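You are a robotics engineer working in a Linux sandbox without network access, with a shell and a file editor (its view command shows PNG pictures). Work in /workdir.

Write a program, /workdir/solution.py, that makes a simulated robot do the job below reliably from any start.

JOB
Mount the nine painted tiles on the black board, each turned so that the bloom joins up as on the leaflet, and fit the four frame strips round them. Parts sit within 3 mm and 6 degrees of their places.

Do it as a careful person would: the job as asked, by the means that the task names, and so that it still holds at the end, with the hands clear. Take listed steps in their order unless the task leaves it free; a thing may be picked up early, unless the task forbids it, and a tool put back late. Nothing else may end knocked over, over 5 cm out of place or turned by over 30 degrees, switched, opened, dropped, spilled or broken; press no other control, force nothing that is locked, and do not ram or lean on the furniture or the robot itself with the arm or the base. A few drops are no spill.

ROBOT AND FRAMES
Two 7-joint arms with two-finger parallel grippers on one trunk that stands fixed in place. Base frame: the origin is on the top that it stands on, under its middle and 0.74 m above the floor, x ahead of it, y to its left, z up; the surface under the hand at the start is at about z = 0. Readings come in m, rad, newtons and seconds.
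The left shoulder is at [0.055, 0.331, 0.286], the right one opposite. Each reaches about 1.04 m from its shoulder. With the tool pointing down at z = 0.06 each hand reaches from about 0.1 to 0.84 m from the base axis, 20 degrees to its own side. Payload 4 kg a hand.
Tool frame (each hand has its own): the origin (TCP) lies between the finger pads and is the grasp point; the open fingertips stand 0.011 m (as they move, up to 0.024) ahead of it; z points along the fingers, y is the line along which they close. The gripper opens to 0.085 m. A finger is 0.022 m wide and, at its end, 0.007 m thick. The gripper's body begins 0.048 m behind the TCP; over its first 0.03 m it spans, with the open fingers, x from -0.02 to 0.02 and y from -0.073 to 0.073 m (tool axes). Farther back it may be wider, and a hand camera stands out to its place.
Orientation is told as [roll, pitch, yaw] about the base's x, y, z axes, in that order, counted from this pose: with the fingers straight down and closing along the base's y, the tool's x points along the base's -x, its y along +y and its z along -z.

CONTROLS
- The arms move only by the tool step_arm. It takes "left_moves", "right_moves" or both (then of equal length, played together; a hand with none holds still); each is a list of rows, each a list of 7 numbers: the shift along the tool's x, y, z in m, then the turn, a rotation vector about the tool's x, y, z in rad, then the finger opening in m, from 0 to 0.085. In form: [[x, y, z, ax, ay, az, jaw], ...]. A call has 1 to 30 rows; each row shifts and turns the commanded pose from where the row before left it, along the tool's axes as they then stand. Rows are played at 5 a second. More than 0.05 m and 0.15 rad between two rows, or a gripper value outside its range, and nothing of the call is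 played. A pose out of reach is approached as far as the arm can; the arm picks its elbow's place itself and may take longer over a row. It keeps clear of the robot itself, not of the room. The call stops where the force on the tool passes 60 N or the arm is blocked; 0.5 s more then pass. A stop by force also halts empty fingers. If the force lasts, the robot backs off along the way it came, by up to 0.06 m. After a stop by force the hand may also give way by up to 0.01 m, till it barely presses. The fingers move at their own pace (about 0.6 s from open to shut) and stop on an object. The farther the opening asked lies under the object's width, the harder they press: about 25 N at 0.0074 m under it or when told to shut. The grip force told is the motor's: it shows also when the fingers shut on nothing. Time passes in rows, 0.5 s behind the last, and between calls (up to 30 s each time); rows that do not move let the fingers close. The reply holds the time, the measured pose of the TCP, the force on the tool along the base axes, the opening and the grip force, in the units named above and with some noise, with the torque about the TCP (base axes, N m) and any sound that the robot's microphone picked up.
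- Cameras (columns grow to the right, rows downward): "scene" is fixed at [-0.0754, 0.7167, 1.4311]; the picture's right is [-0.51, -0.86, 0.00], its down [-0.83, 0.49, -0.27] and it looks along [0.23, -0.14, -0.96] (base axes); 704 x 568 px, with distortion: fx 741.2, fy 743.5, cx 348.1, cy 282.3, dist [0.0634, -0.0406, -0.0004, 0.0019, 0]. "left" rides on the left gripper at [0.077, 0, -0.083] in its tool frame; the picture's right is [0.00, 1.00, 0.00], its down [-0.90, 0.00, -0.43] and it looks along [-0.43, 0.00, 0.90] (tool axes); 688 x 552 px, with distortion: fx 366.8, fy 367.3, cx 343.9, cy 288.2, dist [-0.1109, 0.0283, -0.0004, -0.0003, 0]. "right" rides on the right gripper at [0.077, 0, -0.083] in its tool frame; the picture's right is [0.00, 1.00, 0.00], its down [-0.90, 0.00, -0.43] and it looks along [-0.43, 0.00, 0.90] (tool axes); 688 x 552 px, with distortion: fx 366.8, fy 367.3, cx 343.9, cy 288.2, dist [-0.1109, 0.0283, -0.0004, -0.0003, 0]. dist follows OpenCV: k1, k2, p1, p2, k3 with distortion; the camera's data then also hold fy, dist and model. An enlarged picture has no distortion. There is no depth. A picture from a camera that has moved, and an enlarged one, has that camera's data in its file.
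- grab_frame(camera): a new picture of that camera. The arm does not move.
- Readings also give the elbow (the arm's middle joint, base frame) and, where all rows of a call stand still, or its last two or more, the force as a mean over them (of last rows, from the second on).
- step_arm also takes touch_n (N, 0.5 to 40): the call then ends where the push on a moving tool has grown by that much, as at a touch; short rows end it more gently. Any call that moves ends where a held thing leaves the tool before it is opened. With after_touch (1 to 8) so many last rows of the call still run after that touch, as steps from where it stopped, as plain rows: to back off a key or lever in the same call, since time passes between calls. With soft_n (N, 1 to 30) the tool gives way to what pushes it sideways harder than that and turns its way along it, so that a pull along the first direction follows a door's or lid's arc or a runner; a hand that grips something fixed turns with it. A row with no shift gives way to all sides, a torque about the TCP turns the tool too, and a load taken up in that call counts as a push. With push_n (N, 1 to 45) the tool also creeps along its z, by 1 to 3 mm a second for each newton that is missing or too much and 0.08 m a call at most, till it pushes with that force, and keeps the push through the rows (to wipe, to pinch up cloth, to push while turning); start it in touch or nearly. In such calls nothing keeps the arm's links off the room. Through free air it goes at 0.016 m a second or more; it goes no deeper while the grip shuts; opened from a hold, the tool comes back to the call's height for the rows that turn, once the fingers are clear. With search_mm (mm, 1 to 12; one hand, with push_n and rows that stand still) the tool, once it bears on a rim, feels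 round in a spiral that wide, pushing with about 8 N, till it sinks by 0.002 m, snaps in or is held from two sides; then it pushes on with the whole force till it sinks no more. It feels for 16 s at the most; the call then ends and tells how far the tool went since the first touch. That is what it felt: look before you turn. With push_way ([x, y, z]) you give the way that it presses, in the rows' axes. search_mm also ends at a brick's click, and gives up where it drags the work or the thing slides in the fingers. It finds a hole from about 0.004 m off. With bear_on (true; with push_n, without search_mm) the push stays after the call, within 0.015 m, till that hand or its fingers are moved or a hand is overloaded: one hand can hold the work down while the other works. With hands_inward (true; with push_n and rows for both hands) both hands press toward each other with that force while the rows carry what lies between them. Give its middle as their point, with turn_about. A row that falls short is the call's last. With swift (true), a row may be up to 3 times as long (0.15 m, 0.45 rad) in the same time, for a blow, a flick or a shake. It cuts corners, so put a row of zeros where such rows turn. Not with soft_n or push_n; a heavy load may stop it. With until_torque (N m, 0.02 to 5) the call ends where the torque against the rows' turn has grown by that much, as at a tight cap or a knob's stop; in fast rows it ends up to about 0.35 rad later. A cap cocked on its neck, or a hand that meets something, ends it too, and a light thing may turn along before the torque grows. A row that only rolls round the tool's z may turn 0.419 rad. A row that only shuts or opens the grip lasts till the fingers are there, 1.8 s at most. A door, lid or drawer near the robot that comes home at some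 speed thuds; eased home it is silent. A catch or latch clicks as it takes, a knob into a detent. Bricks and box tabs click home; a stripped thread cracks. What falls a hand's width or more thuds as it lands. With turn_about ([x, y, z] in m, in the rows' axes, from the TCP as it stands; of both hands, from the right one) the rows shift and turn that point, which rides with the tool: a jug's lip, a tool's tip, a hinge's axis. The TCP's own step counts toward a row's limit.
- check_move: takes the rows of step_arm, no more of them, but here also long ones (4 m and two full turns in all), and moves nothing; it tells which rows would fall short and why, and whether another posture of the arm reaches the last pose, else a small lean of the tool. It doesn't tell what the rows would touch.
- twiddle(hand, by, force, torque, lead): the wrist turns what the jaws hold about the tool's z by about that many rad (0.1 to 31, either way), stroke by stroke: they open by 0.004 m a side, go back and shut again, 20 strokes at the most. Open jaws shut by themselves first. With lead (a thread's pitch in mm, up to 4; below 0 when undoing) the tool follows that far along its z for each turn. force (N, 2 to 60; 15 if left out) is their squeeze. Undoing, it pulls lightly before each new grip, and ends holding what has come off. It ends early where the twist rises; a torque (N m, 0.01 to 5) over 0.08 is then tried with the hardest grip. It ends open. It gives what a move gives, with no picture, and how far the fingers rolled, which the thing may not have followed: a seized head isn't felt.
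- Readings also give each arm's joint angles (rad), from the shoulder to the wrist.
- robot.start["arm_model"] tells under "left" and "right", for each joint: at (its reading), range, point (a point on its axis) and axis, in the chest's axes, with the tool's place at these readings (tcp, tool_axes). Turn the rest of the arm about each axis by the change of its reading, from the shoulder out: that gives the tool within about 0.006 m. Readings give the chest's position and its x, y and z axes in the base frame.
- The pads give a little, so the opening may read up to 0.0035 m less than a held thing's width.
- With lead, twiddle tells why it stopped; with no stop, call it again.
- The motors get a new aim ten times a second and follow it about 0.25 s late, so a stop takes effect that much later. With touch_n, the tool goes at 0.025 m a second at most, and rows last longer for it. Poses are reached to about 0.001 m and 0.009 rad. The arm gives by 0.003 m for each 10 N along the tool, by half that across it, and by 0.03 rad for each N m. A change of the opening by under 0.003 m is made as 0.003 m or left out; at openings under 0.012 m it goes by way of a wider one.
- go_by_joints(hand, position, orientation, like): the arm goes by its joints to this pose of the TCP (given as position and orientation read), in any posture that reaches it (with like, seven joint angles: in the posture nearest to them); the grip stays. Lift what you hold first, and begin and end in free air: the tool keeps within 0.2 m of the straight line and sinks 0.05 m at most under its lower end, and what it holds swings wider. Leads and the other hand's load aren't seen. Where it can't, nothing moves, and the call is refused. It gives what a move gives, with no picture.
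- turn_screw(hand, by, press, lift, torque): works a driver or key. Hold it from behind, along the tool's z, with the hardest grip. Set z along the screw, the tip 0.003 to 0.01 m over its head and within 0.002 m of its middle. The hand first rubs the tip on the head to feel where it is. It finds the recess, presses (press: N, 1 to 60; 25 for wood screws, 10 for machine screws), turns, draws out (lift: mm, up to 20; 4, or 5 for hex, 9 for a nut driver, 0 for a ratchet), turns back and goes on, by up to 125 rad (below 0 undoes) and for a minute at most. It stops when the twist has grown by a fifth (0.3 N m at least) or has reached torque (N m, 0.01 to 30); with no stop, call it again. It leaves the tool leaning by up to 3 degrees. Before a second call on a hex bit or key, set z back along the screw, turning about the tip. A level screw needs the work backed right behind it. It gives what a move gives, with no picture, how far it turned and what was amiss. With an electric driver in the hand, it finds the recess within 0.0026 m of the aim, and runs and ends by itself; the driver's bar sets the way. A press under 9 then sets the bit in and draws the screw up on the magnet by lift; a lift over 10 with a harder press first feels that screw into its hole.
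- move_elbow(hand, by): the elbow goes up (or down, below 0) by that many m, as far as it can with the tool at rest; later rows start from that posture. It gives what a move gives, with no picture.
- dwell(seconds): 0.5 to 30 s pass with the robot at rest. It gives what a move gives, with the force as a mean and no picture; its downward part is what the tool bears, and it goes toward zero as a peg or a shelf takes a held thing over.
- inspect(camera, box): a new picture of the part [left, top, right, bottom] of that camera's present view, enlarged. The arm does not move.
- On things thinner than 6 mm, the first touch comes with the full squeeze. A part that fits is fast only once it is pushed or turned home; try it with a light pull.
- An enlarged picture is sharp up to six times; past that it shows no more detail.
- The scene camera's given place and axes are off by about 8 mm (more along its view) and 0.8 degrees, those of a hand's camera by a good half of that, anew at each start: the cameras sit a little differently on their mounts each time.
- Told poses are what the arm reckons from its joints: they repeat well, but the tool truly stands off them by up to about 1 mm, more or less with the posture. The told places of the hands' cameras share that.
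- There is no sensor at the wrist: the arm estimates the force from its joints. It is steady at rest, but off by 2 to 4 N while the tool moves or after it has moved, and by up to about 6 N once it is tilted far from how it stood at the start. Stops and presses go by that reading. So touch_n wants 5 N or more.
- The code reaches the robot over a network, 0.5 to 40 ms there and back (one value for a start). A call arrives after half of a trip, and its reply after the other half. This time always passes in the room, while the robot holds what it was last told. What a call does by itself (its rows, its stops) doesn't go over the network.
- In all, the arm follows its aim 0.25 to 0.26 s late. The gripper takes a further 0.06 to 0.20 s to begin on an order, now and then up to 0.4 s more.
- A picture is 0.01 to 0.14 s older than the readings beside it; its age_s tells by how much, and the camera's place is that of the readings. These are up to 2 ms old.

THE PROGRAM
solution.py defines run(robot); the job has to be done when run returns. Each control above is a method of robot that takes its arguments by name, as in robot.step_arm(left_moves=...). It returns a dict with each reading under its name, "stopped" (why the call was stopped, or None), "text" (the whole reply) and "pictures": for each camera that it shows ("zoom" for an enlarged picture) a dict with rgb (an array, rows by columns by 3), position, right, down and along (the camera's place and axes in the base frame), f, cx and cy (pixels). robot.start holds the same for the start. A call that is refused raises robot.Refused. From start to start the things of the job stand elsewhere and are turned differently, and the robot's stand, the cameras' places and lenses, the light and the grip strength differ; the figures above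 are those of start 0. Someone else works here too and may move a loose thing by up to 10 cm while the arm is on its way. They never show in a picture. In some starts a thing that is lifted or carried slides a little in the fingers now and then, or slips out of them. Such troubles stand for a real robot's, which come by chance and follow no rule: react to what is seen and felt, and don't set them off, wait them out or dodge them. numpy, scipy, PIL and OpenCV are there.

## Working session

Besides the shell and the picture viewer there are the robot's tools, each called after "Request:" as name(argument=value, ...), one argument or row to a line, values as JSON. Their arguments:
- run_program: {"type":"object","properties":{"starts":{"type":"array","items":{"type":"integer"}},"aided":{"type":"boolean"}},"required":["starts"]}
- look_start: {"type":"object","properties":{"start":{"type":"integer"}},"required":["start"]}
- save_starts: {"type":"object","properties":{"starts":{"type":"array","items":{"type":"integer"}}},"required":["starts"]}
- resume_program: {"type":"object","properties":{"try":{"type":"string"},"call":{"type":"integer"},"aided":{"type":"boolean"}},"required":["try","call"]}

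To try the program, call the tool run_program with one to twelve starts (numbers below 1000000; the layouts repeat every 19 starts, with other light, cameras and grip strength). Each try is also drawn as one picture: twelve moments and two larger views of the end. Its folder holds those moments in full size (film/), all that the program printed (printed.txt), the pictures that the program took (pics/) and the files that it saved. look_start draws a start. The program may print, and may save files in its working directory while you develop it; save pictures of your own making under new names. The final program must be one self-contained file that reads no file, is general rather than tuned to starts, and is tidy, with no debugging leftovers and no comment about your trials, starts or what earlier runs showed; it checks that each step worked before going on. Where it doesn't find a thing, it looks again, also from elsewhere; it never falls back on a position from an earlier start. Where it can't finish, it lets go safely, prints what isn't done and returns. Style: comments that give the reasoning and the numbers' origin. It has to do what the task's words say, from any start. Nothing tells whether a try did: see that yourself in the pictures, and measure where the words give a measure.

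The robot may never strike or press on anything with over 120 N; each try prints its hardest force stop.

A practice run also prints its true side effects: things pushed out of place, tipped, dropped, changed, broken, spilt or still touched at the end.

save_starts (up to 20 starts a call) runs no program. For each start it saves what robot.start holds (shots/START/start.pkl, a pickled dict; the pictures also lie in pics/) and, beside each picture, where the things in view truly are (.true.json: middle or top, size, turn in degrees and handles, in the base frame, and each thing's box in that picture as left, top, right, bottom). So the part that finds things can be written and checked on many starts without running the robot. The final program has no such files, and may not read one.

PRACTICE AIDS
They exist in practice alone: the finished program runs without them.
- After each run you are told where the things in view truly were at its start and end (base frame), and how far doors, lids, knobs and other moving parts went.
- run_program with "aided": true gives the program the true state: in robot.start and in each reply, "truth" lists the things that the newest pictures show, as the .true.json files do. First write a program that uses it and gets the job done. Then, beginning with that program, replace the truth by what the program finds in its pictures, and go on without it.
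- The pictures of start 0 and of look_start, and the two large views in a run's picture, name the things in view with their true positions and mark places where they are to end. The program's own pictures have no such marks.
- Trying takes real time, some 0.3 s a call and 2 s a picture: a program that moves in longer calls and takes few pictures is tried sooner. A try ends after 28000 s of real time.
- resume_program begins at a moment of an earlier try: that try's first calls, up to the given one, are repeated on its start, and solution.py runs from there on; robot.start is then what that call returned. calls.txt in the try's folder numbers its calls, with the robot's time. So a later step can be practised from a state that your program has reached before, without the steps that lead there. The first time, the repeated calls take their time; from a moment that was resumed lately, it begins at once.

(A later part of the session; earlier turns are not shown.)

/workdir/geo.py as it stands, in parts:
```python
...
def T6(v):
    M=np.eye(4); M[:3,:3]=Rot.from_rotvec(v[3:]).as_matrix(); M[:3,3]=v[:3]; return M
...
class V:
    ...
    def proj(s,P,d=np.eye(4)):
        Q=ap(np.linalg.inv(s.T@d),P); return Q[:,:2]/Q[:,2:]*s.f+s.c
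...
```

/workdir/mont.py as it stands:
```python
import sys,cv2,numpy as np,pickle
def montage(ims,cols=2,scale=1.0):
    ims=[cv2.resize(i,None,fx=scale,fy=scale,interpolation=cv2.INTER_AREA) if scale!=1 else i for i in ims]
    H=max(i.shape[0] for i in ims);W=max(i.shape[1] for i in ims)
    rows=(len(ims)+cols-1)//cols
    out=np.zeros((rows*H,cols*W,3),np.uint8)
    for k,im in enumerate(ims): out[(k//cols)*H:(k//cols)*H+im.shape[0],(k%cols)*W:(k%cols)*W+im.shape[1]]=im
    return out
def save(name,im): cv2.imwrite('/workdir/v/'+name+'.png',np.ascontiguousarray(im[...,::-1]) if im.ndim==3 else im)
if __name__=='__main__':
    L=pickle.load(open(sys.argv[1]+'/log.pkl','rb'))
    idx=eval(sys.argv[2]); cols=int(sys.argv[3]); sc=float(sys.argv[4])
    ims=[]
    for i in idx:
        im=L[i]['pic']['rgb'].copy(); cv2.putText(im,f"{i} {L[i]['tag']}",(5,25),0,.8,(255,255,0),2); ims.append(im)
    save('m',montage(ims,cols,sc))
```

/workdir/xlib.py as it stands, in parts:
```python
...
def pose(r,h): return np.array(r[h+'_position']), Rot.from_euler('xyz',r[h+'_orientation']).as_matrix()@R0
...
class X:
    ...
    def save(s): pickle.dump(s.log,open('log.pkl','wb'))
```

View /workdir/v/m1.png

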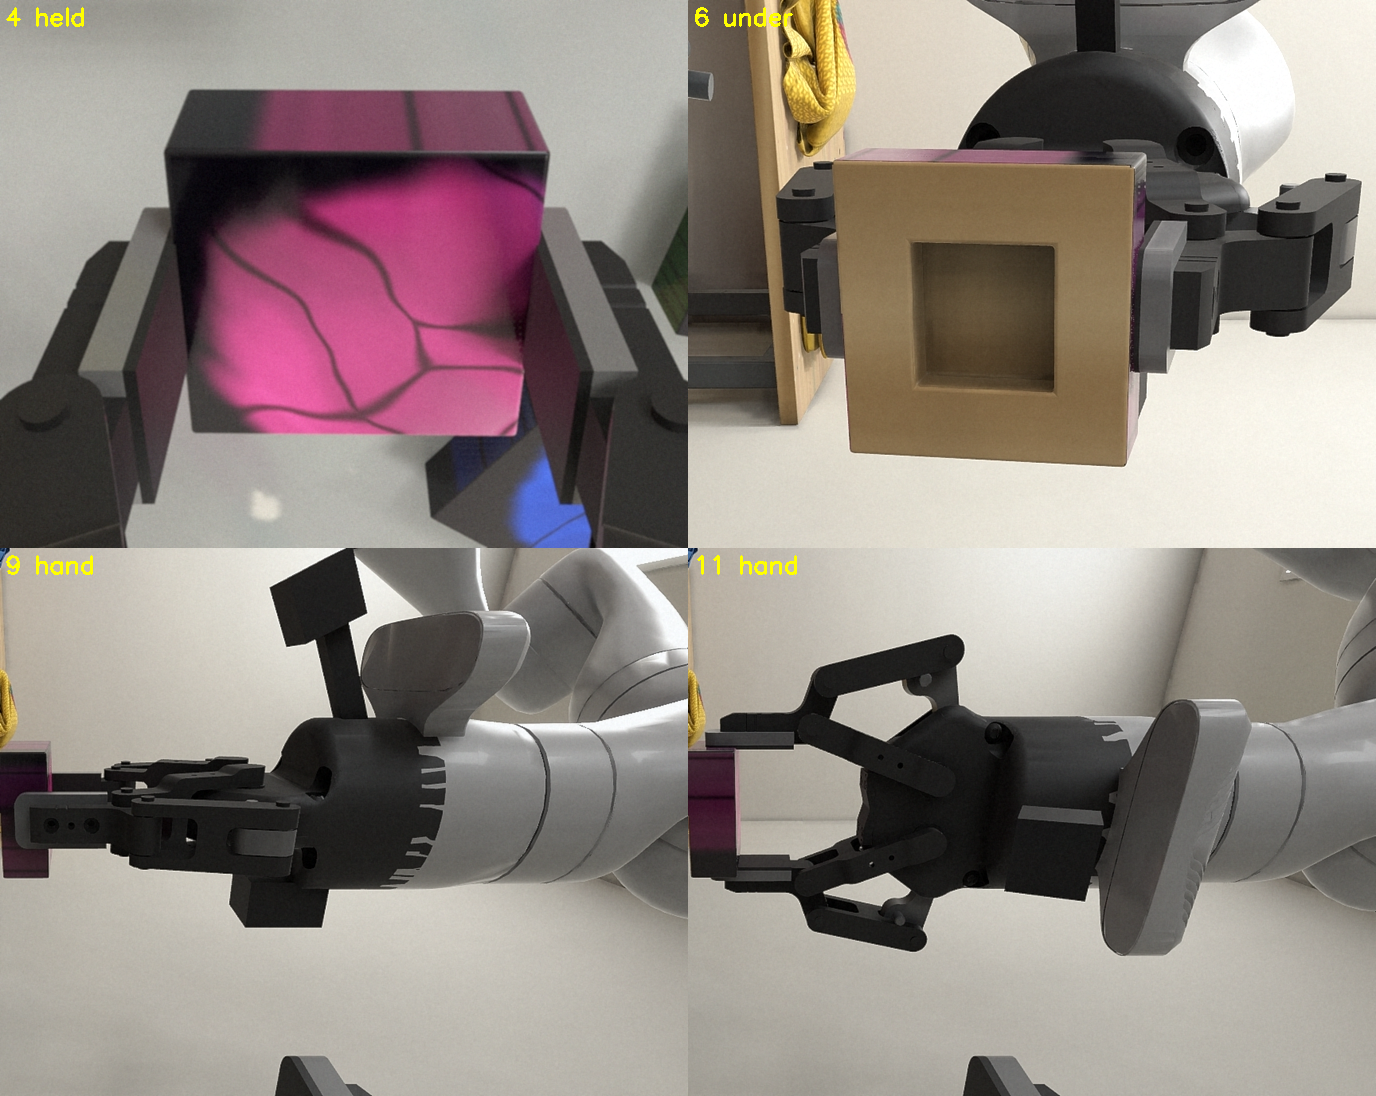

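View /workdir/v/m.png

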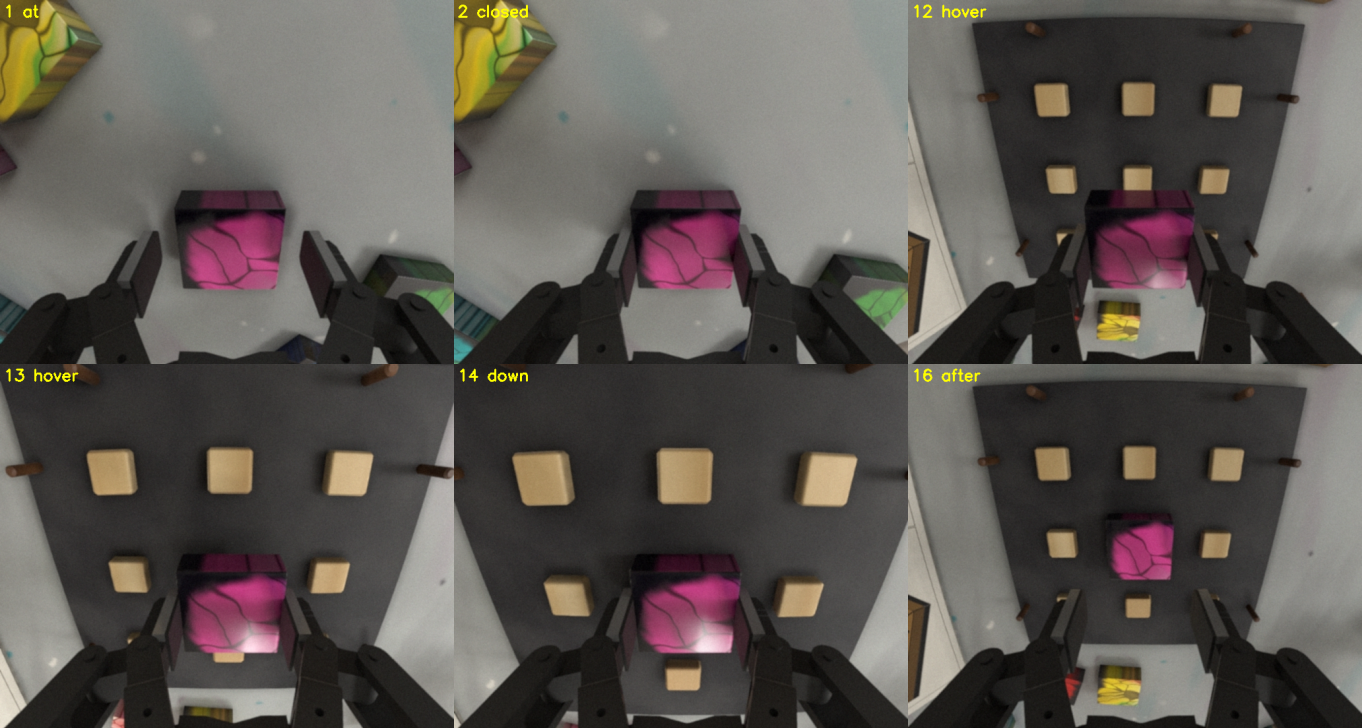

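```bash
cd /workdir; cat > hand.py <<'E'
from geo import *
from xlib import pose
L=pickle.load(open('runs/005_start7/log.pkl','rb'))
d=T6(np.array([2.76,3.49,2.54,2.22,-0.41,2.34])*1e-3)
def rect(i,f,ur,vr,s):
    v=V(L[i]['pic']); p,R=pose(L[i]['read'],'left')
    U,W=np.meshgrid(np.arange(ur[0],ur[1],1/s),np.arange(vr[0],vr[1],1/s))
    P=f(U.ravel(),W.ravel())*1e-3@R.T+p
    uv=v.proj(P,d).reshape(*U.shape,2).astype(np.float32)
    im=cv2.remap(v.rgb,uv[...,0],uv[...,1],cv2.INTER_CUBIC); im=(255*(im/255.)**.6).astype(np.uint8)
    st=10 if s<8 else 5
    for a in range(ur[0],ur[1],st):
        cv2.line(im,(int((a-ur[0])*s),0),(int((a-ur[0])*s),im.shape[0]),(0,200,0),1); 
        if a%(2*st)==0: cv2.putText(im,str(a),(int((a-ur[0])*s)+2,12),0,.4,(255,0,0))
    for a in range(vr[0],vr[1],st):
        cv2.line(im,(0,int((a-vr[0])*s)),(im.shape[1],int((a-vr[0])*s)),(0,200,0),1); cv2.putText(im,str(a),(0,int((a-vr[0])*s)-2),0,.4,(255,0,0))
    print(np.round(R.T@((v.T@d)[:3,3]-p),3))
    return im
a=rect(11,lambda u,w:np.c_[0*u+5,w,u],(-50,30),(-70,-20),12)
b=rect(11,lambda u,w:np.c_[0*u+5,w,u],(-50,30),(20,70),12)
save('m1',np.r_[a,b])
a=rect(9,lambda u,w:np.c_[w,0*u,u],(-220,40),(-70,120),3)
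b=rect(11,lambda u,w:np.c_[0*u,w,u],(-220,40),(-90,90),3)
save('m',np.r_[a,b])
E
python3 hand.py
```

```text
[ 0.272  0.049 -0.002]
[ 0.272  0.049 -0.002]
[ 0.051 -0.272 -0.001]
[ 0.272  0.049 -0.002]
```

View /workdir/v/m1.png

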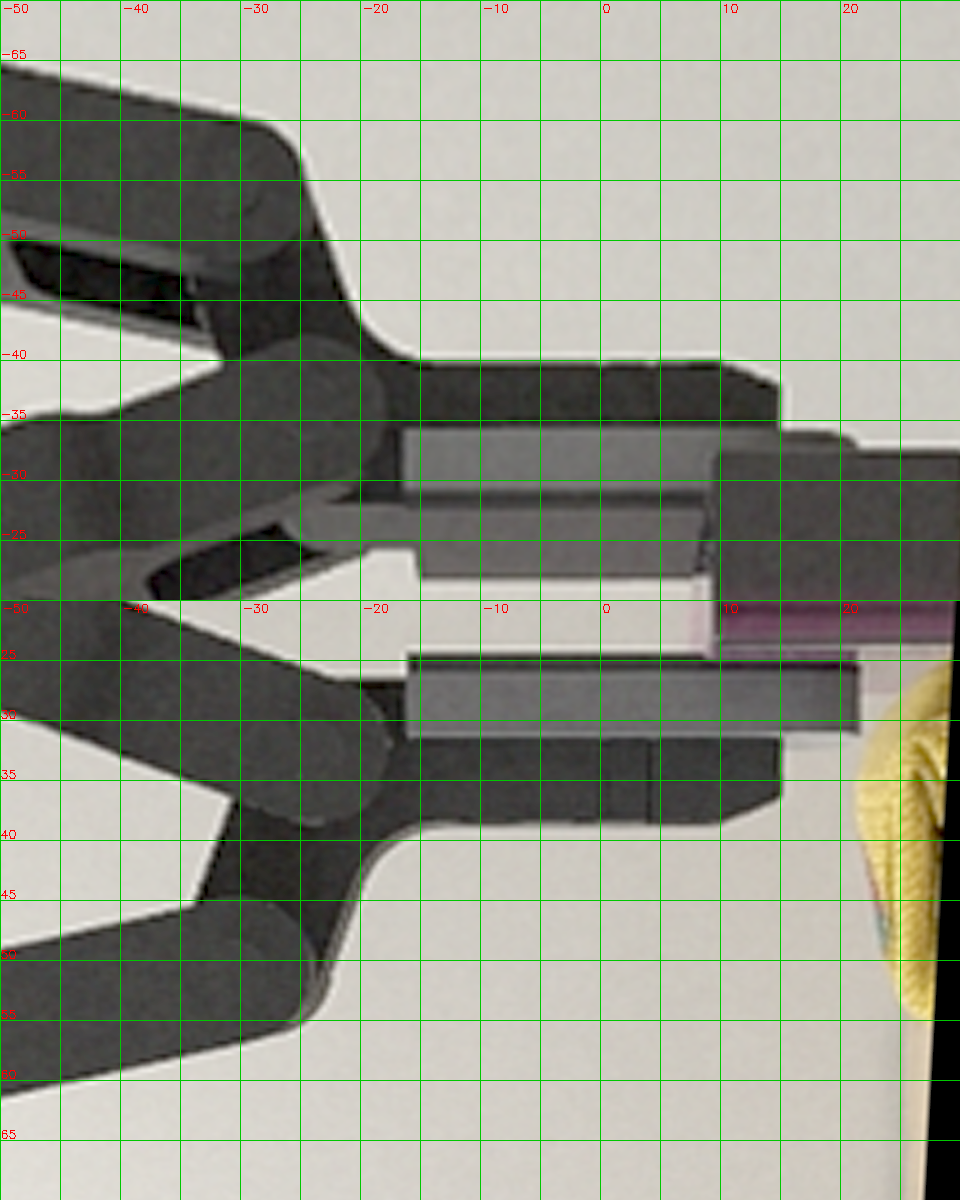

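View /workdir/v/m.png

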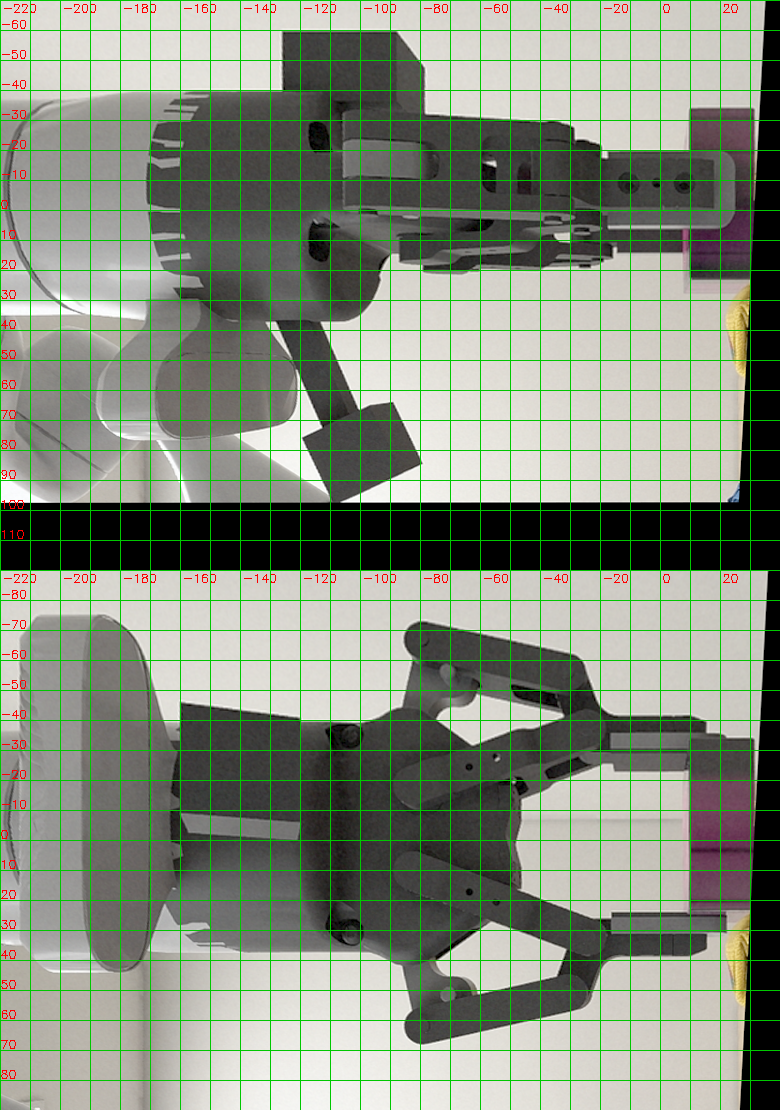

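```bash
cd /workdir; cat > solution.py <<'E'
import numpy as np, pickle, time, cv2
from scipy.spatial.transform import Rotation as Rot
DOWN=np.diag([-1.,1,-1,1])
def rigid(x=0,y=0,z=0,yaw=0,pitch=0,roll=0):
    T=np.eye(4); T[:3,:3]=Rot.from_euler('xyz',[roll,pitch,yaw]).as_matrix(); T[:3,3]=x,y,z; return T
class Arm:
    def __init__(s,robot,name):
        s.robot=robot; s.name=name; s.side=1 if name=='left' else -1
        s.base=np.array(robot.start['arm_model'][name]['point'][0][:2]); s.read(robot.start); s.jaw=.085
    def read(s,r):
        s.r=r; s.q=r[s.name+'_joint angles']; s.v=np.r_[r[s.name+'_position'],r[s.name+'_orientation'][::-1]]
        az=s.az(s.v); want=az+np.pi-s.side*s.q[6]
        s.v[3]+=2*np.pi*np.round((want-s.v[3])/2/np.pi)
    def az(s,v): return np.arctan2(v[1]-s.base[1],v[0]-s.base[0])
    def rows(s,path,step=.03,turn=.12):
        out=[];a=s.v;T=rigid(*a)@DOWN
        for b in path:
            b=np.array(b); n=int(max(1,np.ceil(np.linalg.norm((b-a)[:3])/step),np.ceil(abs(b-a)[3:].sum()/turn)))
            for k in range(1,n+1):
                U=rigid(*(a+(b-a)*k/n))@DOWN; D=np.linalg.inv(T)@U; T=U
                out.append([float(v) for v in (*D[:3,3],*Rot.from_matrix(D[:3,:3]).as_rotvec(),s.jaw)])
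            a=b
        return out
    def go(s,*path):
        c=s.robot.check_move(**{s.name+'_moves':s.rows(path,.15,.6)})['text']
        rows=s.rows(path)+[[0]*6+[s.jaw]]
        for k in range(0,len(rows),30):
            s.read(s.robot.step_arm(**{s.name+'_moves':rows[k:k+30]}))
            if s.r['stopped']: break
        print(s.name,np.round(path[-1],2),np.round((s.v-path[-1])*1e3,0),s.q,s.r[s.name+'_elbow'],s.r['stopped'],'' if c.startswith('every') else c)
    def polar(s,az,r,z,pitch,phi=.35):
        az=np.radians(az)*s.side
        return [s.base[0]+r*np.cos(az),s.base[1]+r*np.sin(az),z,az+np.pi-s.side*(np.pi-phi),pitch,0]
def run(robot):
    L,R=Arm(robot,'left'),Arm(robot,'right'); log=[]
    def pic(a,tag,box=None):
        r=robot.grab_frame(camera=a.name) if box is None else robot.inspect(camera=a.name,box=box)
        p=list(r['pictures'].values())[0]
        log.append(dict(tag=tag,hand=a.name,pic=p,v=a.v.copy(),truth=r.get('truth')))
    for a in (R,L): a.go(a.polar(40,.36,.33,0))
    for a,azs in ((L,(85,40,-5,-50)),(R,(40,-5,-45))):
        for az in azs:
            for pitch in (.35,-.15):
                a.go(a.polar(az,.37,.33,pitch)); pic(a,'survey')
        a.go(a.polar(0,.36,.33,0),a.polar(50,.36,.33,0))
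    pickle.dump(log,open('log.pkl','wb'))
E
```

```text
(no output)
```

Request:
run_program(
  starts=[0,1],
  aided=true,
)

```text
start 0: the program ran to its end; ended at 56 s after 51 calls; force stops 0; side effects: none; picture: runs/006_start0/film.png
truly, at the start (base frame, m): black mounting board middle [0.39, 0.431, 0.018], turned -91.0 degrees; blue bloom tile middle [0.26, 0.903, 0.01], turned 149.0 degrees; purple bloom tile middle [0.292, 0.802, 0.01], turned -45.0 degrees; pink bloom tile middle [0.104, 0.656, 0.01], turned 49.0 degrees; teal bloom tile middle [0.381, 0.615, 0.01], turned 56.0 degrees; white bloom tile middle [0.095, 0.77, 0.01], turned 28.0 degrees; red bloom tile middle [0.19, 0.411, 0.01], turned 38.0 degrees; green bloom tile middle [0.107, 0.52, 0.01], turned 130.0 degrees; yellow bloom tile middle [0.552, 0.828, 0.01], turned -95.0 degrees; orange bloom tile middle [0.384, 0.718, 0.01], turned 35.0 degrees; oak frame strip middle [0.392, 0.265, 0.011], turned 3.0 degrees; oak frame strip middle [0.368, 0.214, 0.011], turned -175.0 degrees; oak frame strip middle [0.38, 0.154, 0.011], turned -4.0 degrees; oak frame strip middle [0.289, 0.072, 0.011], turned -6.0 degrees; painted clock face middle [0.358, -0.085, 0.048], turned -90.0 degrees; face rest middle [0.358, -0.085, 0.023], turned -90.0 degrees
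truly, at the end (base frame, m): black mounting board middle [0.39, 0.431, 0.018], turned -91.0 degrees; blue bloom tile middle [0.26, 0.903, 0.01], turned 149.0 degrees; purple bloom tile middle [0.292, 0.802, 0.01], turned -45.0 degrees; pink bloom tile middle [0.104, 0.656, 0.01], turned 49.0 degrees; teal bloom tile middle [0.381, 0.615, 0.01], turned 56.0 degrees; white bloom tile middle [0.095, 0.77, 0.01], turned 28.0 degrees; red bloom tile middle [0.19, 0.411, 0.01], turned 38.0 degrees; green bloom tile middle [0.107, 0.52, 0.01], turned 130.0 degrees; yellow bloom tile middle [0.552, 0.828, 0.01], turned -95.0 degrees; orange bloom tile middle [0.384, 0.718, 0.01], turned 35.0 degrees; oak frame strip middle [0.392, 0.265, 0.011], turned 3.0 degrees; oak frame strip middle [0.368, 0.214, 0.011], turned -175.0 degrees; oak frame strip middle [0.38, 0.154, 0.011], turned -4.0 degrees; oak frame strip middle [0.289, 0.072, 0.011], turned -6.0 degrees; clock movement middle [0.268, -0.475, 0.025], turned -84.0 degrees; pin holder middle [0.403, -0.533, 0.013], turned -90.0 degrees
0.   0.  ] [-0. -1.  0. -3. -2.  4.] [-1.356, 0.192, -0.792, 1.632, 0.143, 1.377, 2.641] [0.0689, 0.405, 0.6999] None 
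left [0.09 0.7  0.33 1.83 0.35 0.  ] [-0. -0. -1. -3.  6. -2.] [-1.843, 0.436, -0.443, 1.335, 0.038, 1.735, 2.717] [0.0071, 0.4968, 0.6679] None 
left [ 0.09  0.7   0.33  1.83 -0.15  0.  ] [ 0.  0.  0. -1. -2.  3.] [-1.859, 0.068, -0.452, 1.735, 0.099, 1.211, 2.69] [0.047, 0.353, 0.706] None 
left [0.34 0.57 0.33 1.05 0.35 0.  ] [ 1.  0. -1.  8. -6.  2.] [-1.23, 0.492, -0.752, 1.335, 0.15, 1.735, 2.58] [0.118, 0.5159, 0.6589] None 
left [ 0.34  0.57  0.33  1.05 -0.15  0.  ] [-1.  1.  0. -2.  2.  2.] [-1.382, 0.098, -0.791, 1.724, 0.143, 1.216, 2.653] [0.0603, 0.3668, 0.705] None 
left [0.43 0.3  0.33 0.26 0.35 0.  ] [ 0. -2.  2. -3.  1. -2.] [-0.548, 0.567, -0.993, 1.321, 0.25, 1.768, 2.464] [0.245, 0.4529, 0.644] None 
left [ 0.43  0.3   0.33  0.26 -0.15  0.  ] [-0.  1.  1. -3. -4. -7.] [-0.871, 0.141, -1.115, 1.726, 0.206, 1.22, 2.592] [0.0869, 0.376, 0.703] None 
left [ 0.3   0.05  0.33 -0.52  0.35  0.  ] [ 0. -1. -1.  6.  1.  3.] [0.19, 0.628, -1.133, 1.321, 0.323, 1.787, 2.375] [0.3001, 0.2931, 0.6299] None 
left [ 0.3   0.05  0.33 -0.52 -0.15  0.  ] [ 1.  1.  0. -0.  5.  0.] [-0.197, 0.239, -1.34, 1.717, 0.332, 1.26, 2.457] [0.1499, 0.358, 0.696] None 
left [0.29 0.61 0.33 1.22 0.   0.  ] [-0. -0. -1.  0.  4.  0.] [-1.583, 0.209, -0.862, 1.632, 0.161, 1.379, 2.62] [0.051, 0.4129, 0.698] None 
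right [ 0.34 -0.57  0.33  5.24  0.35  0.  ] [ 0.  1. -0. -1. -1.  0.] [-0.426, 0.414, 0.548, 1.368, -0.243, 1.766, 3.06] [0.2141, -0.4071, 0.6702] None 
right [ 0.34 -0.57  0.33  5.24 -0.15  0.  ] [ 1.  0.  1. -4.  0.  2.] [-0.25, 0.042, 0.424, 1.754, 0.038, 1.21, 2.751] [0.0779, -0.341, 0.7061] None 
right [ 0.43 -0.3   0.33  6.02  0.35  0.  ] [-1. -0. -1.  5. -5.  4.] [0.089, 0.386, 0.126, 1.363, -0.126, 1.733, 2.918] [0.2191, -0.3213, 0.6749] None 
right [ 0.43 -0.3   0.33  6.02 -0.15  0.  ] [-0.  1.  0.  1.  3. -2.] [0.208, 0.049, 0.077, 1.745, 0.059, 1.213, 2.731] [0.0811, -0.3312, 0.706] None 
right [ 0.32 -0.07  0.33  6.72  0.35  0.  ] [ 1. -1. -1. -0.  4.  0.] [0.578, 0.407, -0.192, 1.344, -0.038, 1.733, 2.808] [0.202, -0.244, 0.673] None 
right [ 0.32 -0.07  0.33  6.72 -0.15  0.  ] [-0. -0.  1. -5.  1.  2.] [0.614, 0.056, -0.227, 1.738, 0.075, 1.213, 2.71] [0.0811, -0.322, 0.7061] None 
right [ 0.29 -0.61  0.33  5.06  0.    0.  ] [ 1.  0.  1.  3. -2. -2.] [-0.363, 0.127, 0.586, 1.663, -0.07, 1.37, 2.882] [0.1111, -0.3561, 0.7027] None

start 1: the program ran to its end; ended at 49 s after 50 calls; force stops 0; side effects: none; picture: runs/006_start1/film.png
truly, at the start (base frame, m): black mounting board middle [0.328, -0.137, 0.018], turned -89.0 degrees; blue bloom tile middle [0.307, 0.242, 0.01], turned 162.0 degrees; purple bloom tile middle [0.343, 0.061, 0.01], turned 51.0 degrees; pink bloom tile middle [0.37, 0.334, 0.01], turned 35.0 degrees; teal bloom tile middle [0.566, 0.283, 0.01], turned 100.0 degrees; white bloom tile middle [0.08, -0.082, 0.01], turned 104.0 degrees; red bloom tile middle [0.253, 0.062, 0.01], turned -72.0 degrees; green bloom tile middle [0.242, 0.339, 0.01], turned 138.0 degrees; yellow bloom tile middle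 [0.418, 0.227, 0.01], turned 93.0 degrees; orange bloom tile middle [0.061, 0.172, 0.01], turned 55.0 degrees; oak frame strip middle [0.304, -0.301, 0.011], turned -1.0 degrees; oak frame strip middle [0.341, -0.348, 0.011], turned -180.0 degrees; oak frame strip middle [0.32, -0.396, 0.011], turned 1.0 degrees; oak frame strip middle [0.197, -0.49, 0.011], turned 152.0 degrees; leaflet middle [0.6, -0.054, 0.133], turned -98.0 degrees
truly, at the end (base frame, m): black mounting board middle [0.328, -0.137, 0.018], turned -89.0 degrees; blue bloom tile middle [0.307, 0.242, 0.01], turned 162.0 degrees; purple bloom tile middle [0.343, 0.061, 0.01], turned 51.0 degrees; pink bloom tile middle [0.37, 0.334, 0.01], turned 35.0 degrees; teal bloom tile middle [0.566, 0.283, 0.01], turned 100.0 degrees; white bloom tile middle [0.08, -0.082, 0.01], turned 104.0 degrees; red bloom tile middle [0.253, 0.062, 0.01], turned -72.0 degrees; green bloom tile middle [0.242, 0.339, 0.01], turned 138.0 degrees; yellow bloom tile middle [0.418, 0.227, 0.01], turned 93.0 degrees; orange bloom tile middle [0.061, 0.172, 0.01], turned 55.0 degrees; oak frame strip middle [0.304, -0.301, 0.011], turned -1.0 degrees; oak frame strip middle [0.341, -0.348, 0.011], turned -180.0 degrees; oak frame strip middle [0.32, -0.396, 0.011], turned 1.0 degrees; oak frame strip middle [0.197, -0.49, 0.011], turned 152.0 degrees; painted clock face middle [0.308, -0.635, 0.048], turned -90.0 degrees; face rest middle [0.308, -0.635, 0.023], turned -90.0 degrees
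0.   0.  ] [-0.  0. -0.  4.  0.  0.] [-0.688, 0.124, 0.017, 1.653, -0.002, 1.365, 2.796] [0.0969, 0.3668, 0.703] None 
left [0.09 0.7  0.33 1.83 0.35 0.  ] [ 0.  0. -0. -3. -1.  2.] [-1.302, 0.403, 0.4, 1.36, -0.199, 1.756, 3.009] [0.099, 0.4929, 0.6718] None 
left [ 0.09  0.7   0.33  1.83 -0.15  0.  ] [ 1.  0.  0. -1.  5. -2.] [-1.1, 0.044, 0.36, 1.751, 0.038, 1.213, 2.756] [0.064, 0.3509, 0.7059] None 
left [0.34 0.57 0.33 1.05 0.35 0.  ] [ 0.  0. -1.  4. -3.  4.] [-0.745, 0.391, 0.047, 1.354, -0.103, 1.733, 2.883] [0.175, 0.4429, 0.6751] None 
left [ 0.34  0.57  0.33  1.05 -0.15  0.  ] [ 0. -1.  0.  1.  0.  2.] [-0.641, 0.047, 0.01, 1.747, 0.063, 1.21, 2.728] [0.073, 0.346, 0.7059] None 
left [0.43 0.3  0.33 0.26 0.35 0.  ] [-1. -1.  0. -1.  1. -2.] [-0.194, 0.414, -0.314, 1.342, -0.003, 1.731, 2.765] [0.2229, 0.3678, 0.6719] None 
left [ 0.43  0.3   0.33  0.26 -0.15  0.  ] [-1.  1.  0. -3. -2. -2.] [-0.19, 0.056, -0.339, 1.742, 0.082, 1.206, 2.712] [0.08, 0.34, 0.706] None 
left [ 0.3   0.05  0.33 -0.52  0.35  0.  ] [-0. -0. -1. -2.  4.  2.] [0.394, 0.476, -0.658, 1.33, 0.115, 1.74, 2.627] [0.2381, 0.2629, 0.6607] None 
left [ 0.3   0.05  0.33 -0.52 -0.15  0.  ] [0. 1. 1. 6. 2. 0.] [0.276, 0.086, -0.693, 1.728, 0.127, 1.216, 2.658] [0.092, 0.3279, 0.7049] None 
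left [0.29 0.61 0.33 1.22 0.   0.  ] [ 0.  0. -1. -1. -4. -7.] [-0.693, 0.119, 0.215, 1.663, -0.031, 1.358, 2.833] [0.0961, 0.3671, 0.703] None 
right [ 0.34 -0.57  0.33  5.24  0.35  0.  ] [ 0.  0. -0.  3. -3.  2.] [-1.112, 0.445, -0.538, 1.339, 0.07, 1.73, 2.681] [0.1331, -0.492, 0.6669] None 
right [ 0.34 -0.57  0.33  5.24 -0.15  0.  ] [-1. -0.  0. -3.  3. -3.] [-1.166, 0.077, -0.552, 1.73, 0.112, 1.216, 2.676] [0.0662, -0.3591, 0.706] None 
right [ 0.43 -0.3   0.33  6.02  0.35  0.  ] [ 0.  1. -0.  3. -3. -3.] [-0.487, 0.522, -0.852, 1.328, 0.194, 1.751, 2.536] [0.2378, -0.433, 0.6529] None 
right [ 0.43 -0.3   0.33  6.02 -0.15  0.  ] [ 0. -1. -1. -2.  0.  0.] [-0.702, 0.112, -0.915, 1.726, 0.166, 1.216, 2.625] [0.0869, -0.363, 0.7051] None 
right [ 0.32 -0.07  0.33  6.72  0.35  0.  ] [ 0.  1.  1.  1. -3.  0.] [0.134, 0.583, -1.031, 1.321, 0.272, 1.772, 2.443] [0.286, -0.3081, 0.6401] None 
right [ 0.32 -0.07  0.33  6.72 -0.15  0.  ] [ 0. -0.  0. -2.  0.  0.] [-0.197, 0.169, -1.178, 1.721, 0.246, 1.234, 2.541] [0.1219, -0.3519, 0.7019] None 
right [ 0.29 -0.61  0.33  5.06  0.    0.  ] [-1.  1. -2. -6.  5.  0.] [-1.237, 0.148, -0.421, 1.642, 0.059, 1.368, 2.721] [0.0741, -0.3881, 0.7019] None
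```

```bash
cd /workdir; python3 mont.py runs/006_start1 "range(14)" 4 0.5; cp v/m.png v/m1.png;  python3 mont.py runs/006_start0 "range(14)" 4 0.5; du -sh runs/006_start0; df -h /workdir | tail -1
```

```text
29M	runs/006_start0
/dev/vda        252G  1.7G   80G   2% /
```

View /workdir/v/m1.png

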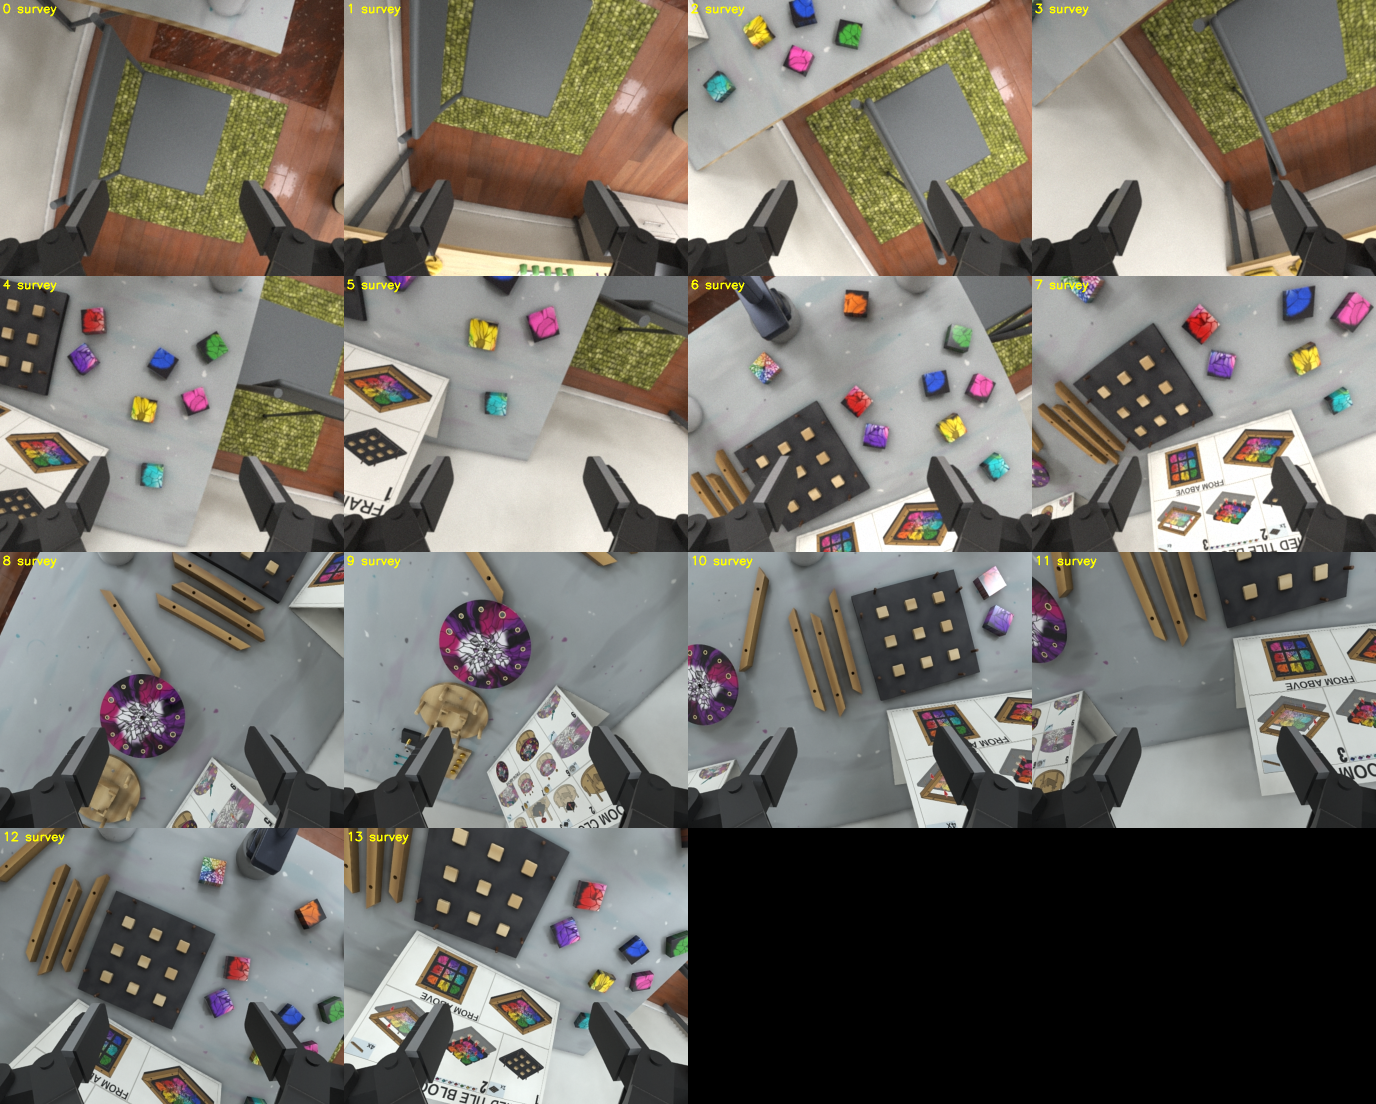

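View /workdir/v/m.png

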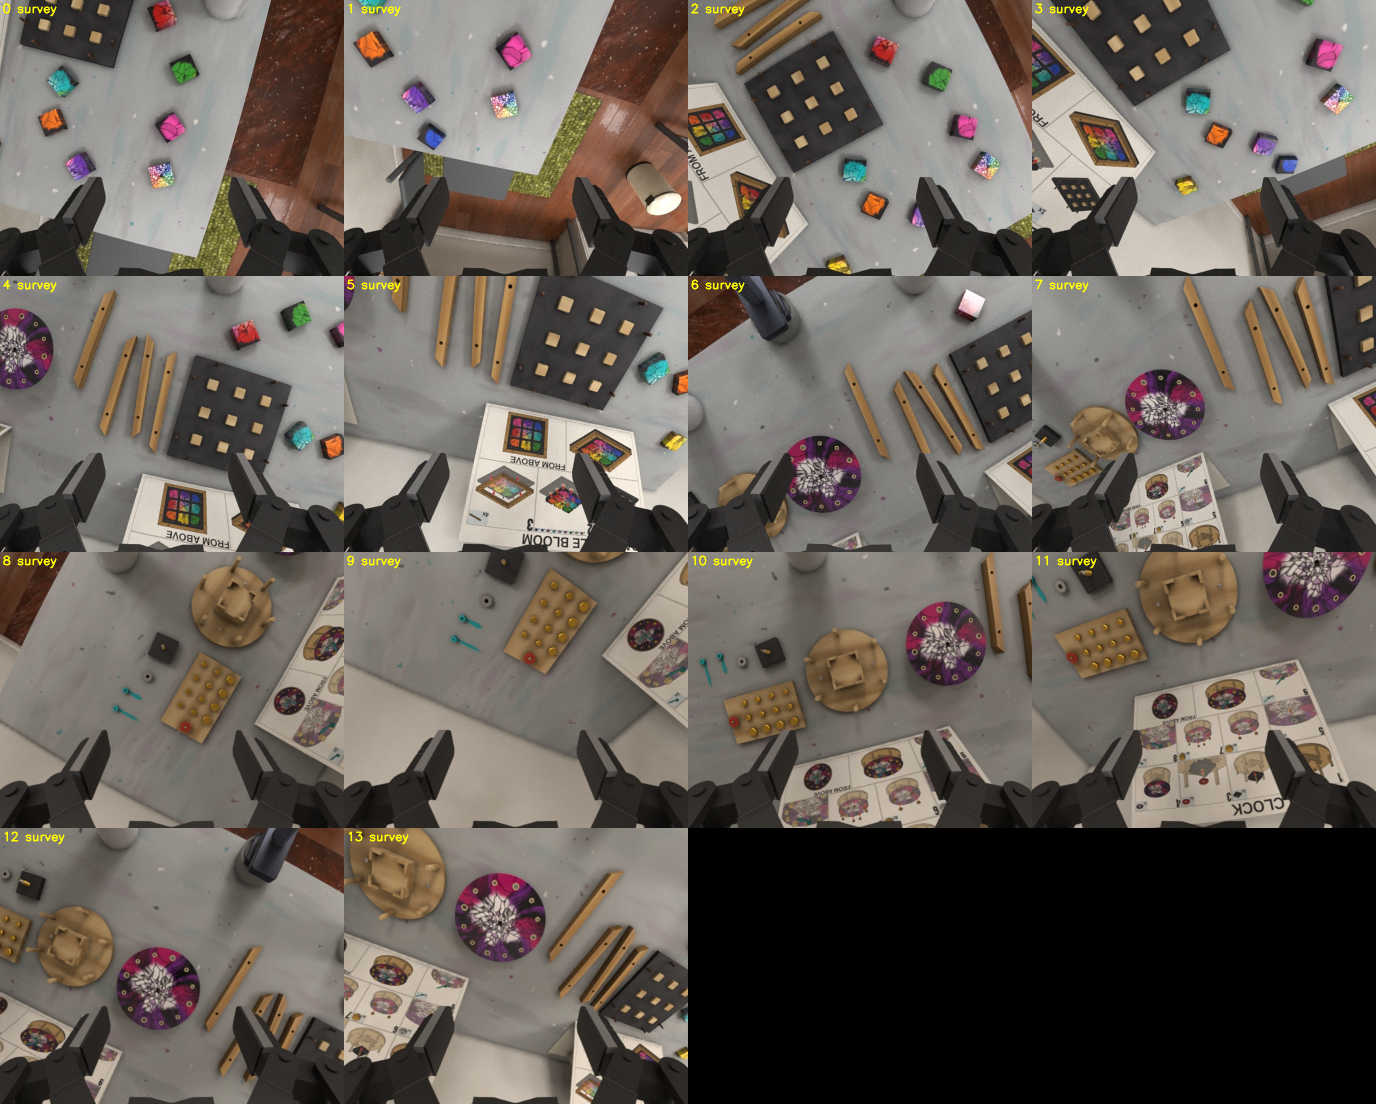

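```bash
cd /workdir; sed -i "s/        print(s.name,np.round(path/        if s.r['stopped'] or not c.startswith('every'): print(s.name,np.round(path/" solution.py
```

```text
(no output)
```

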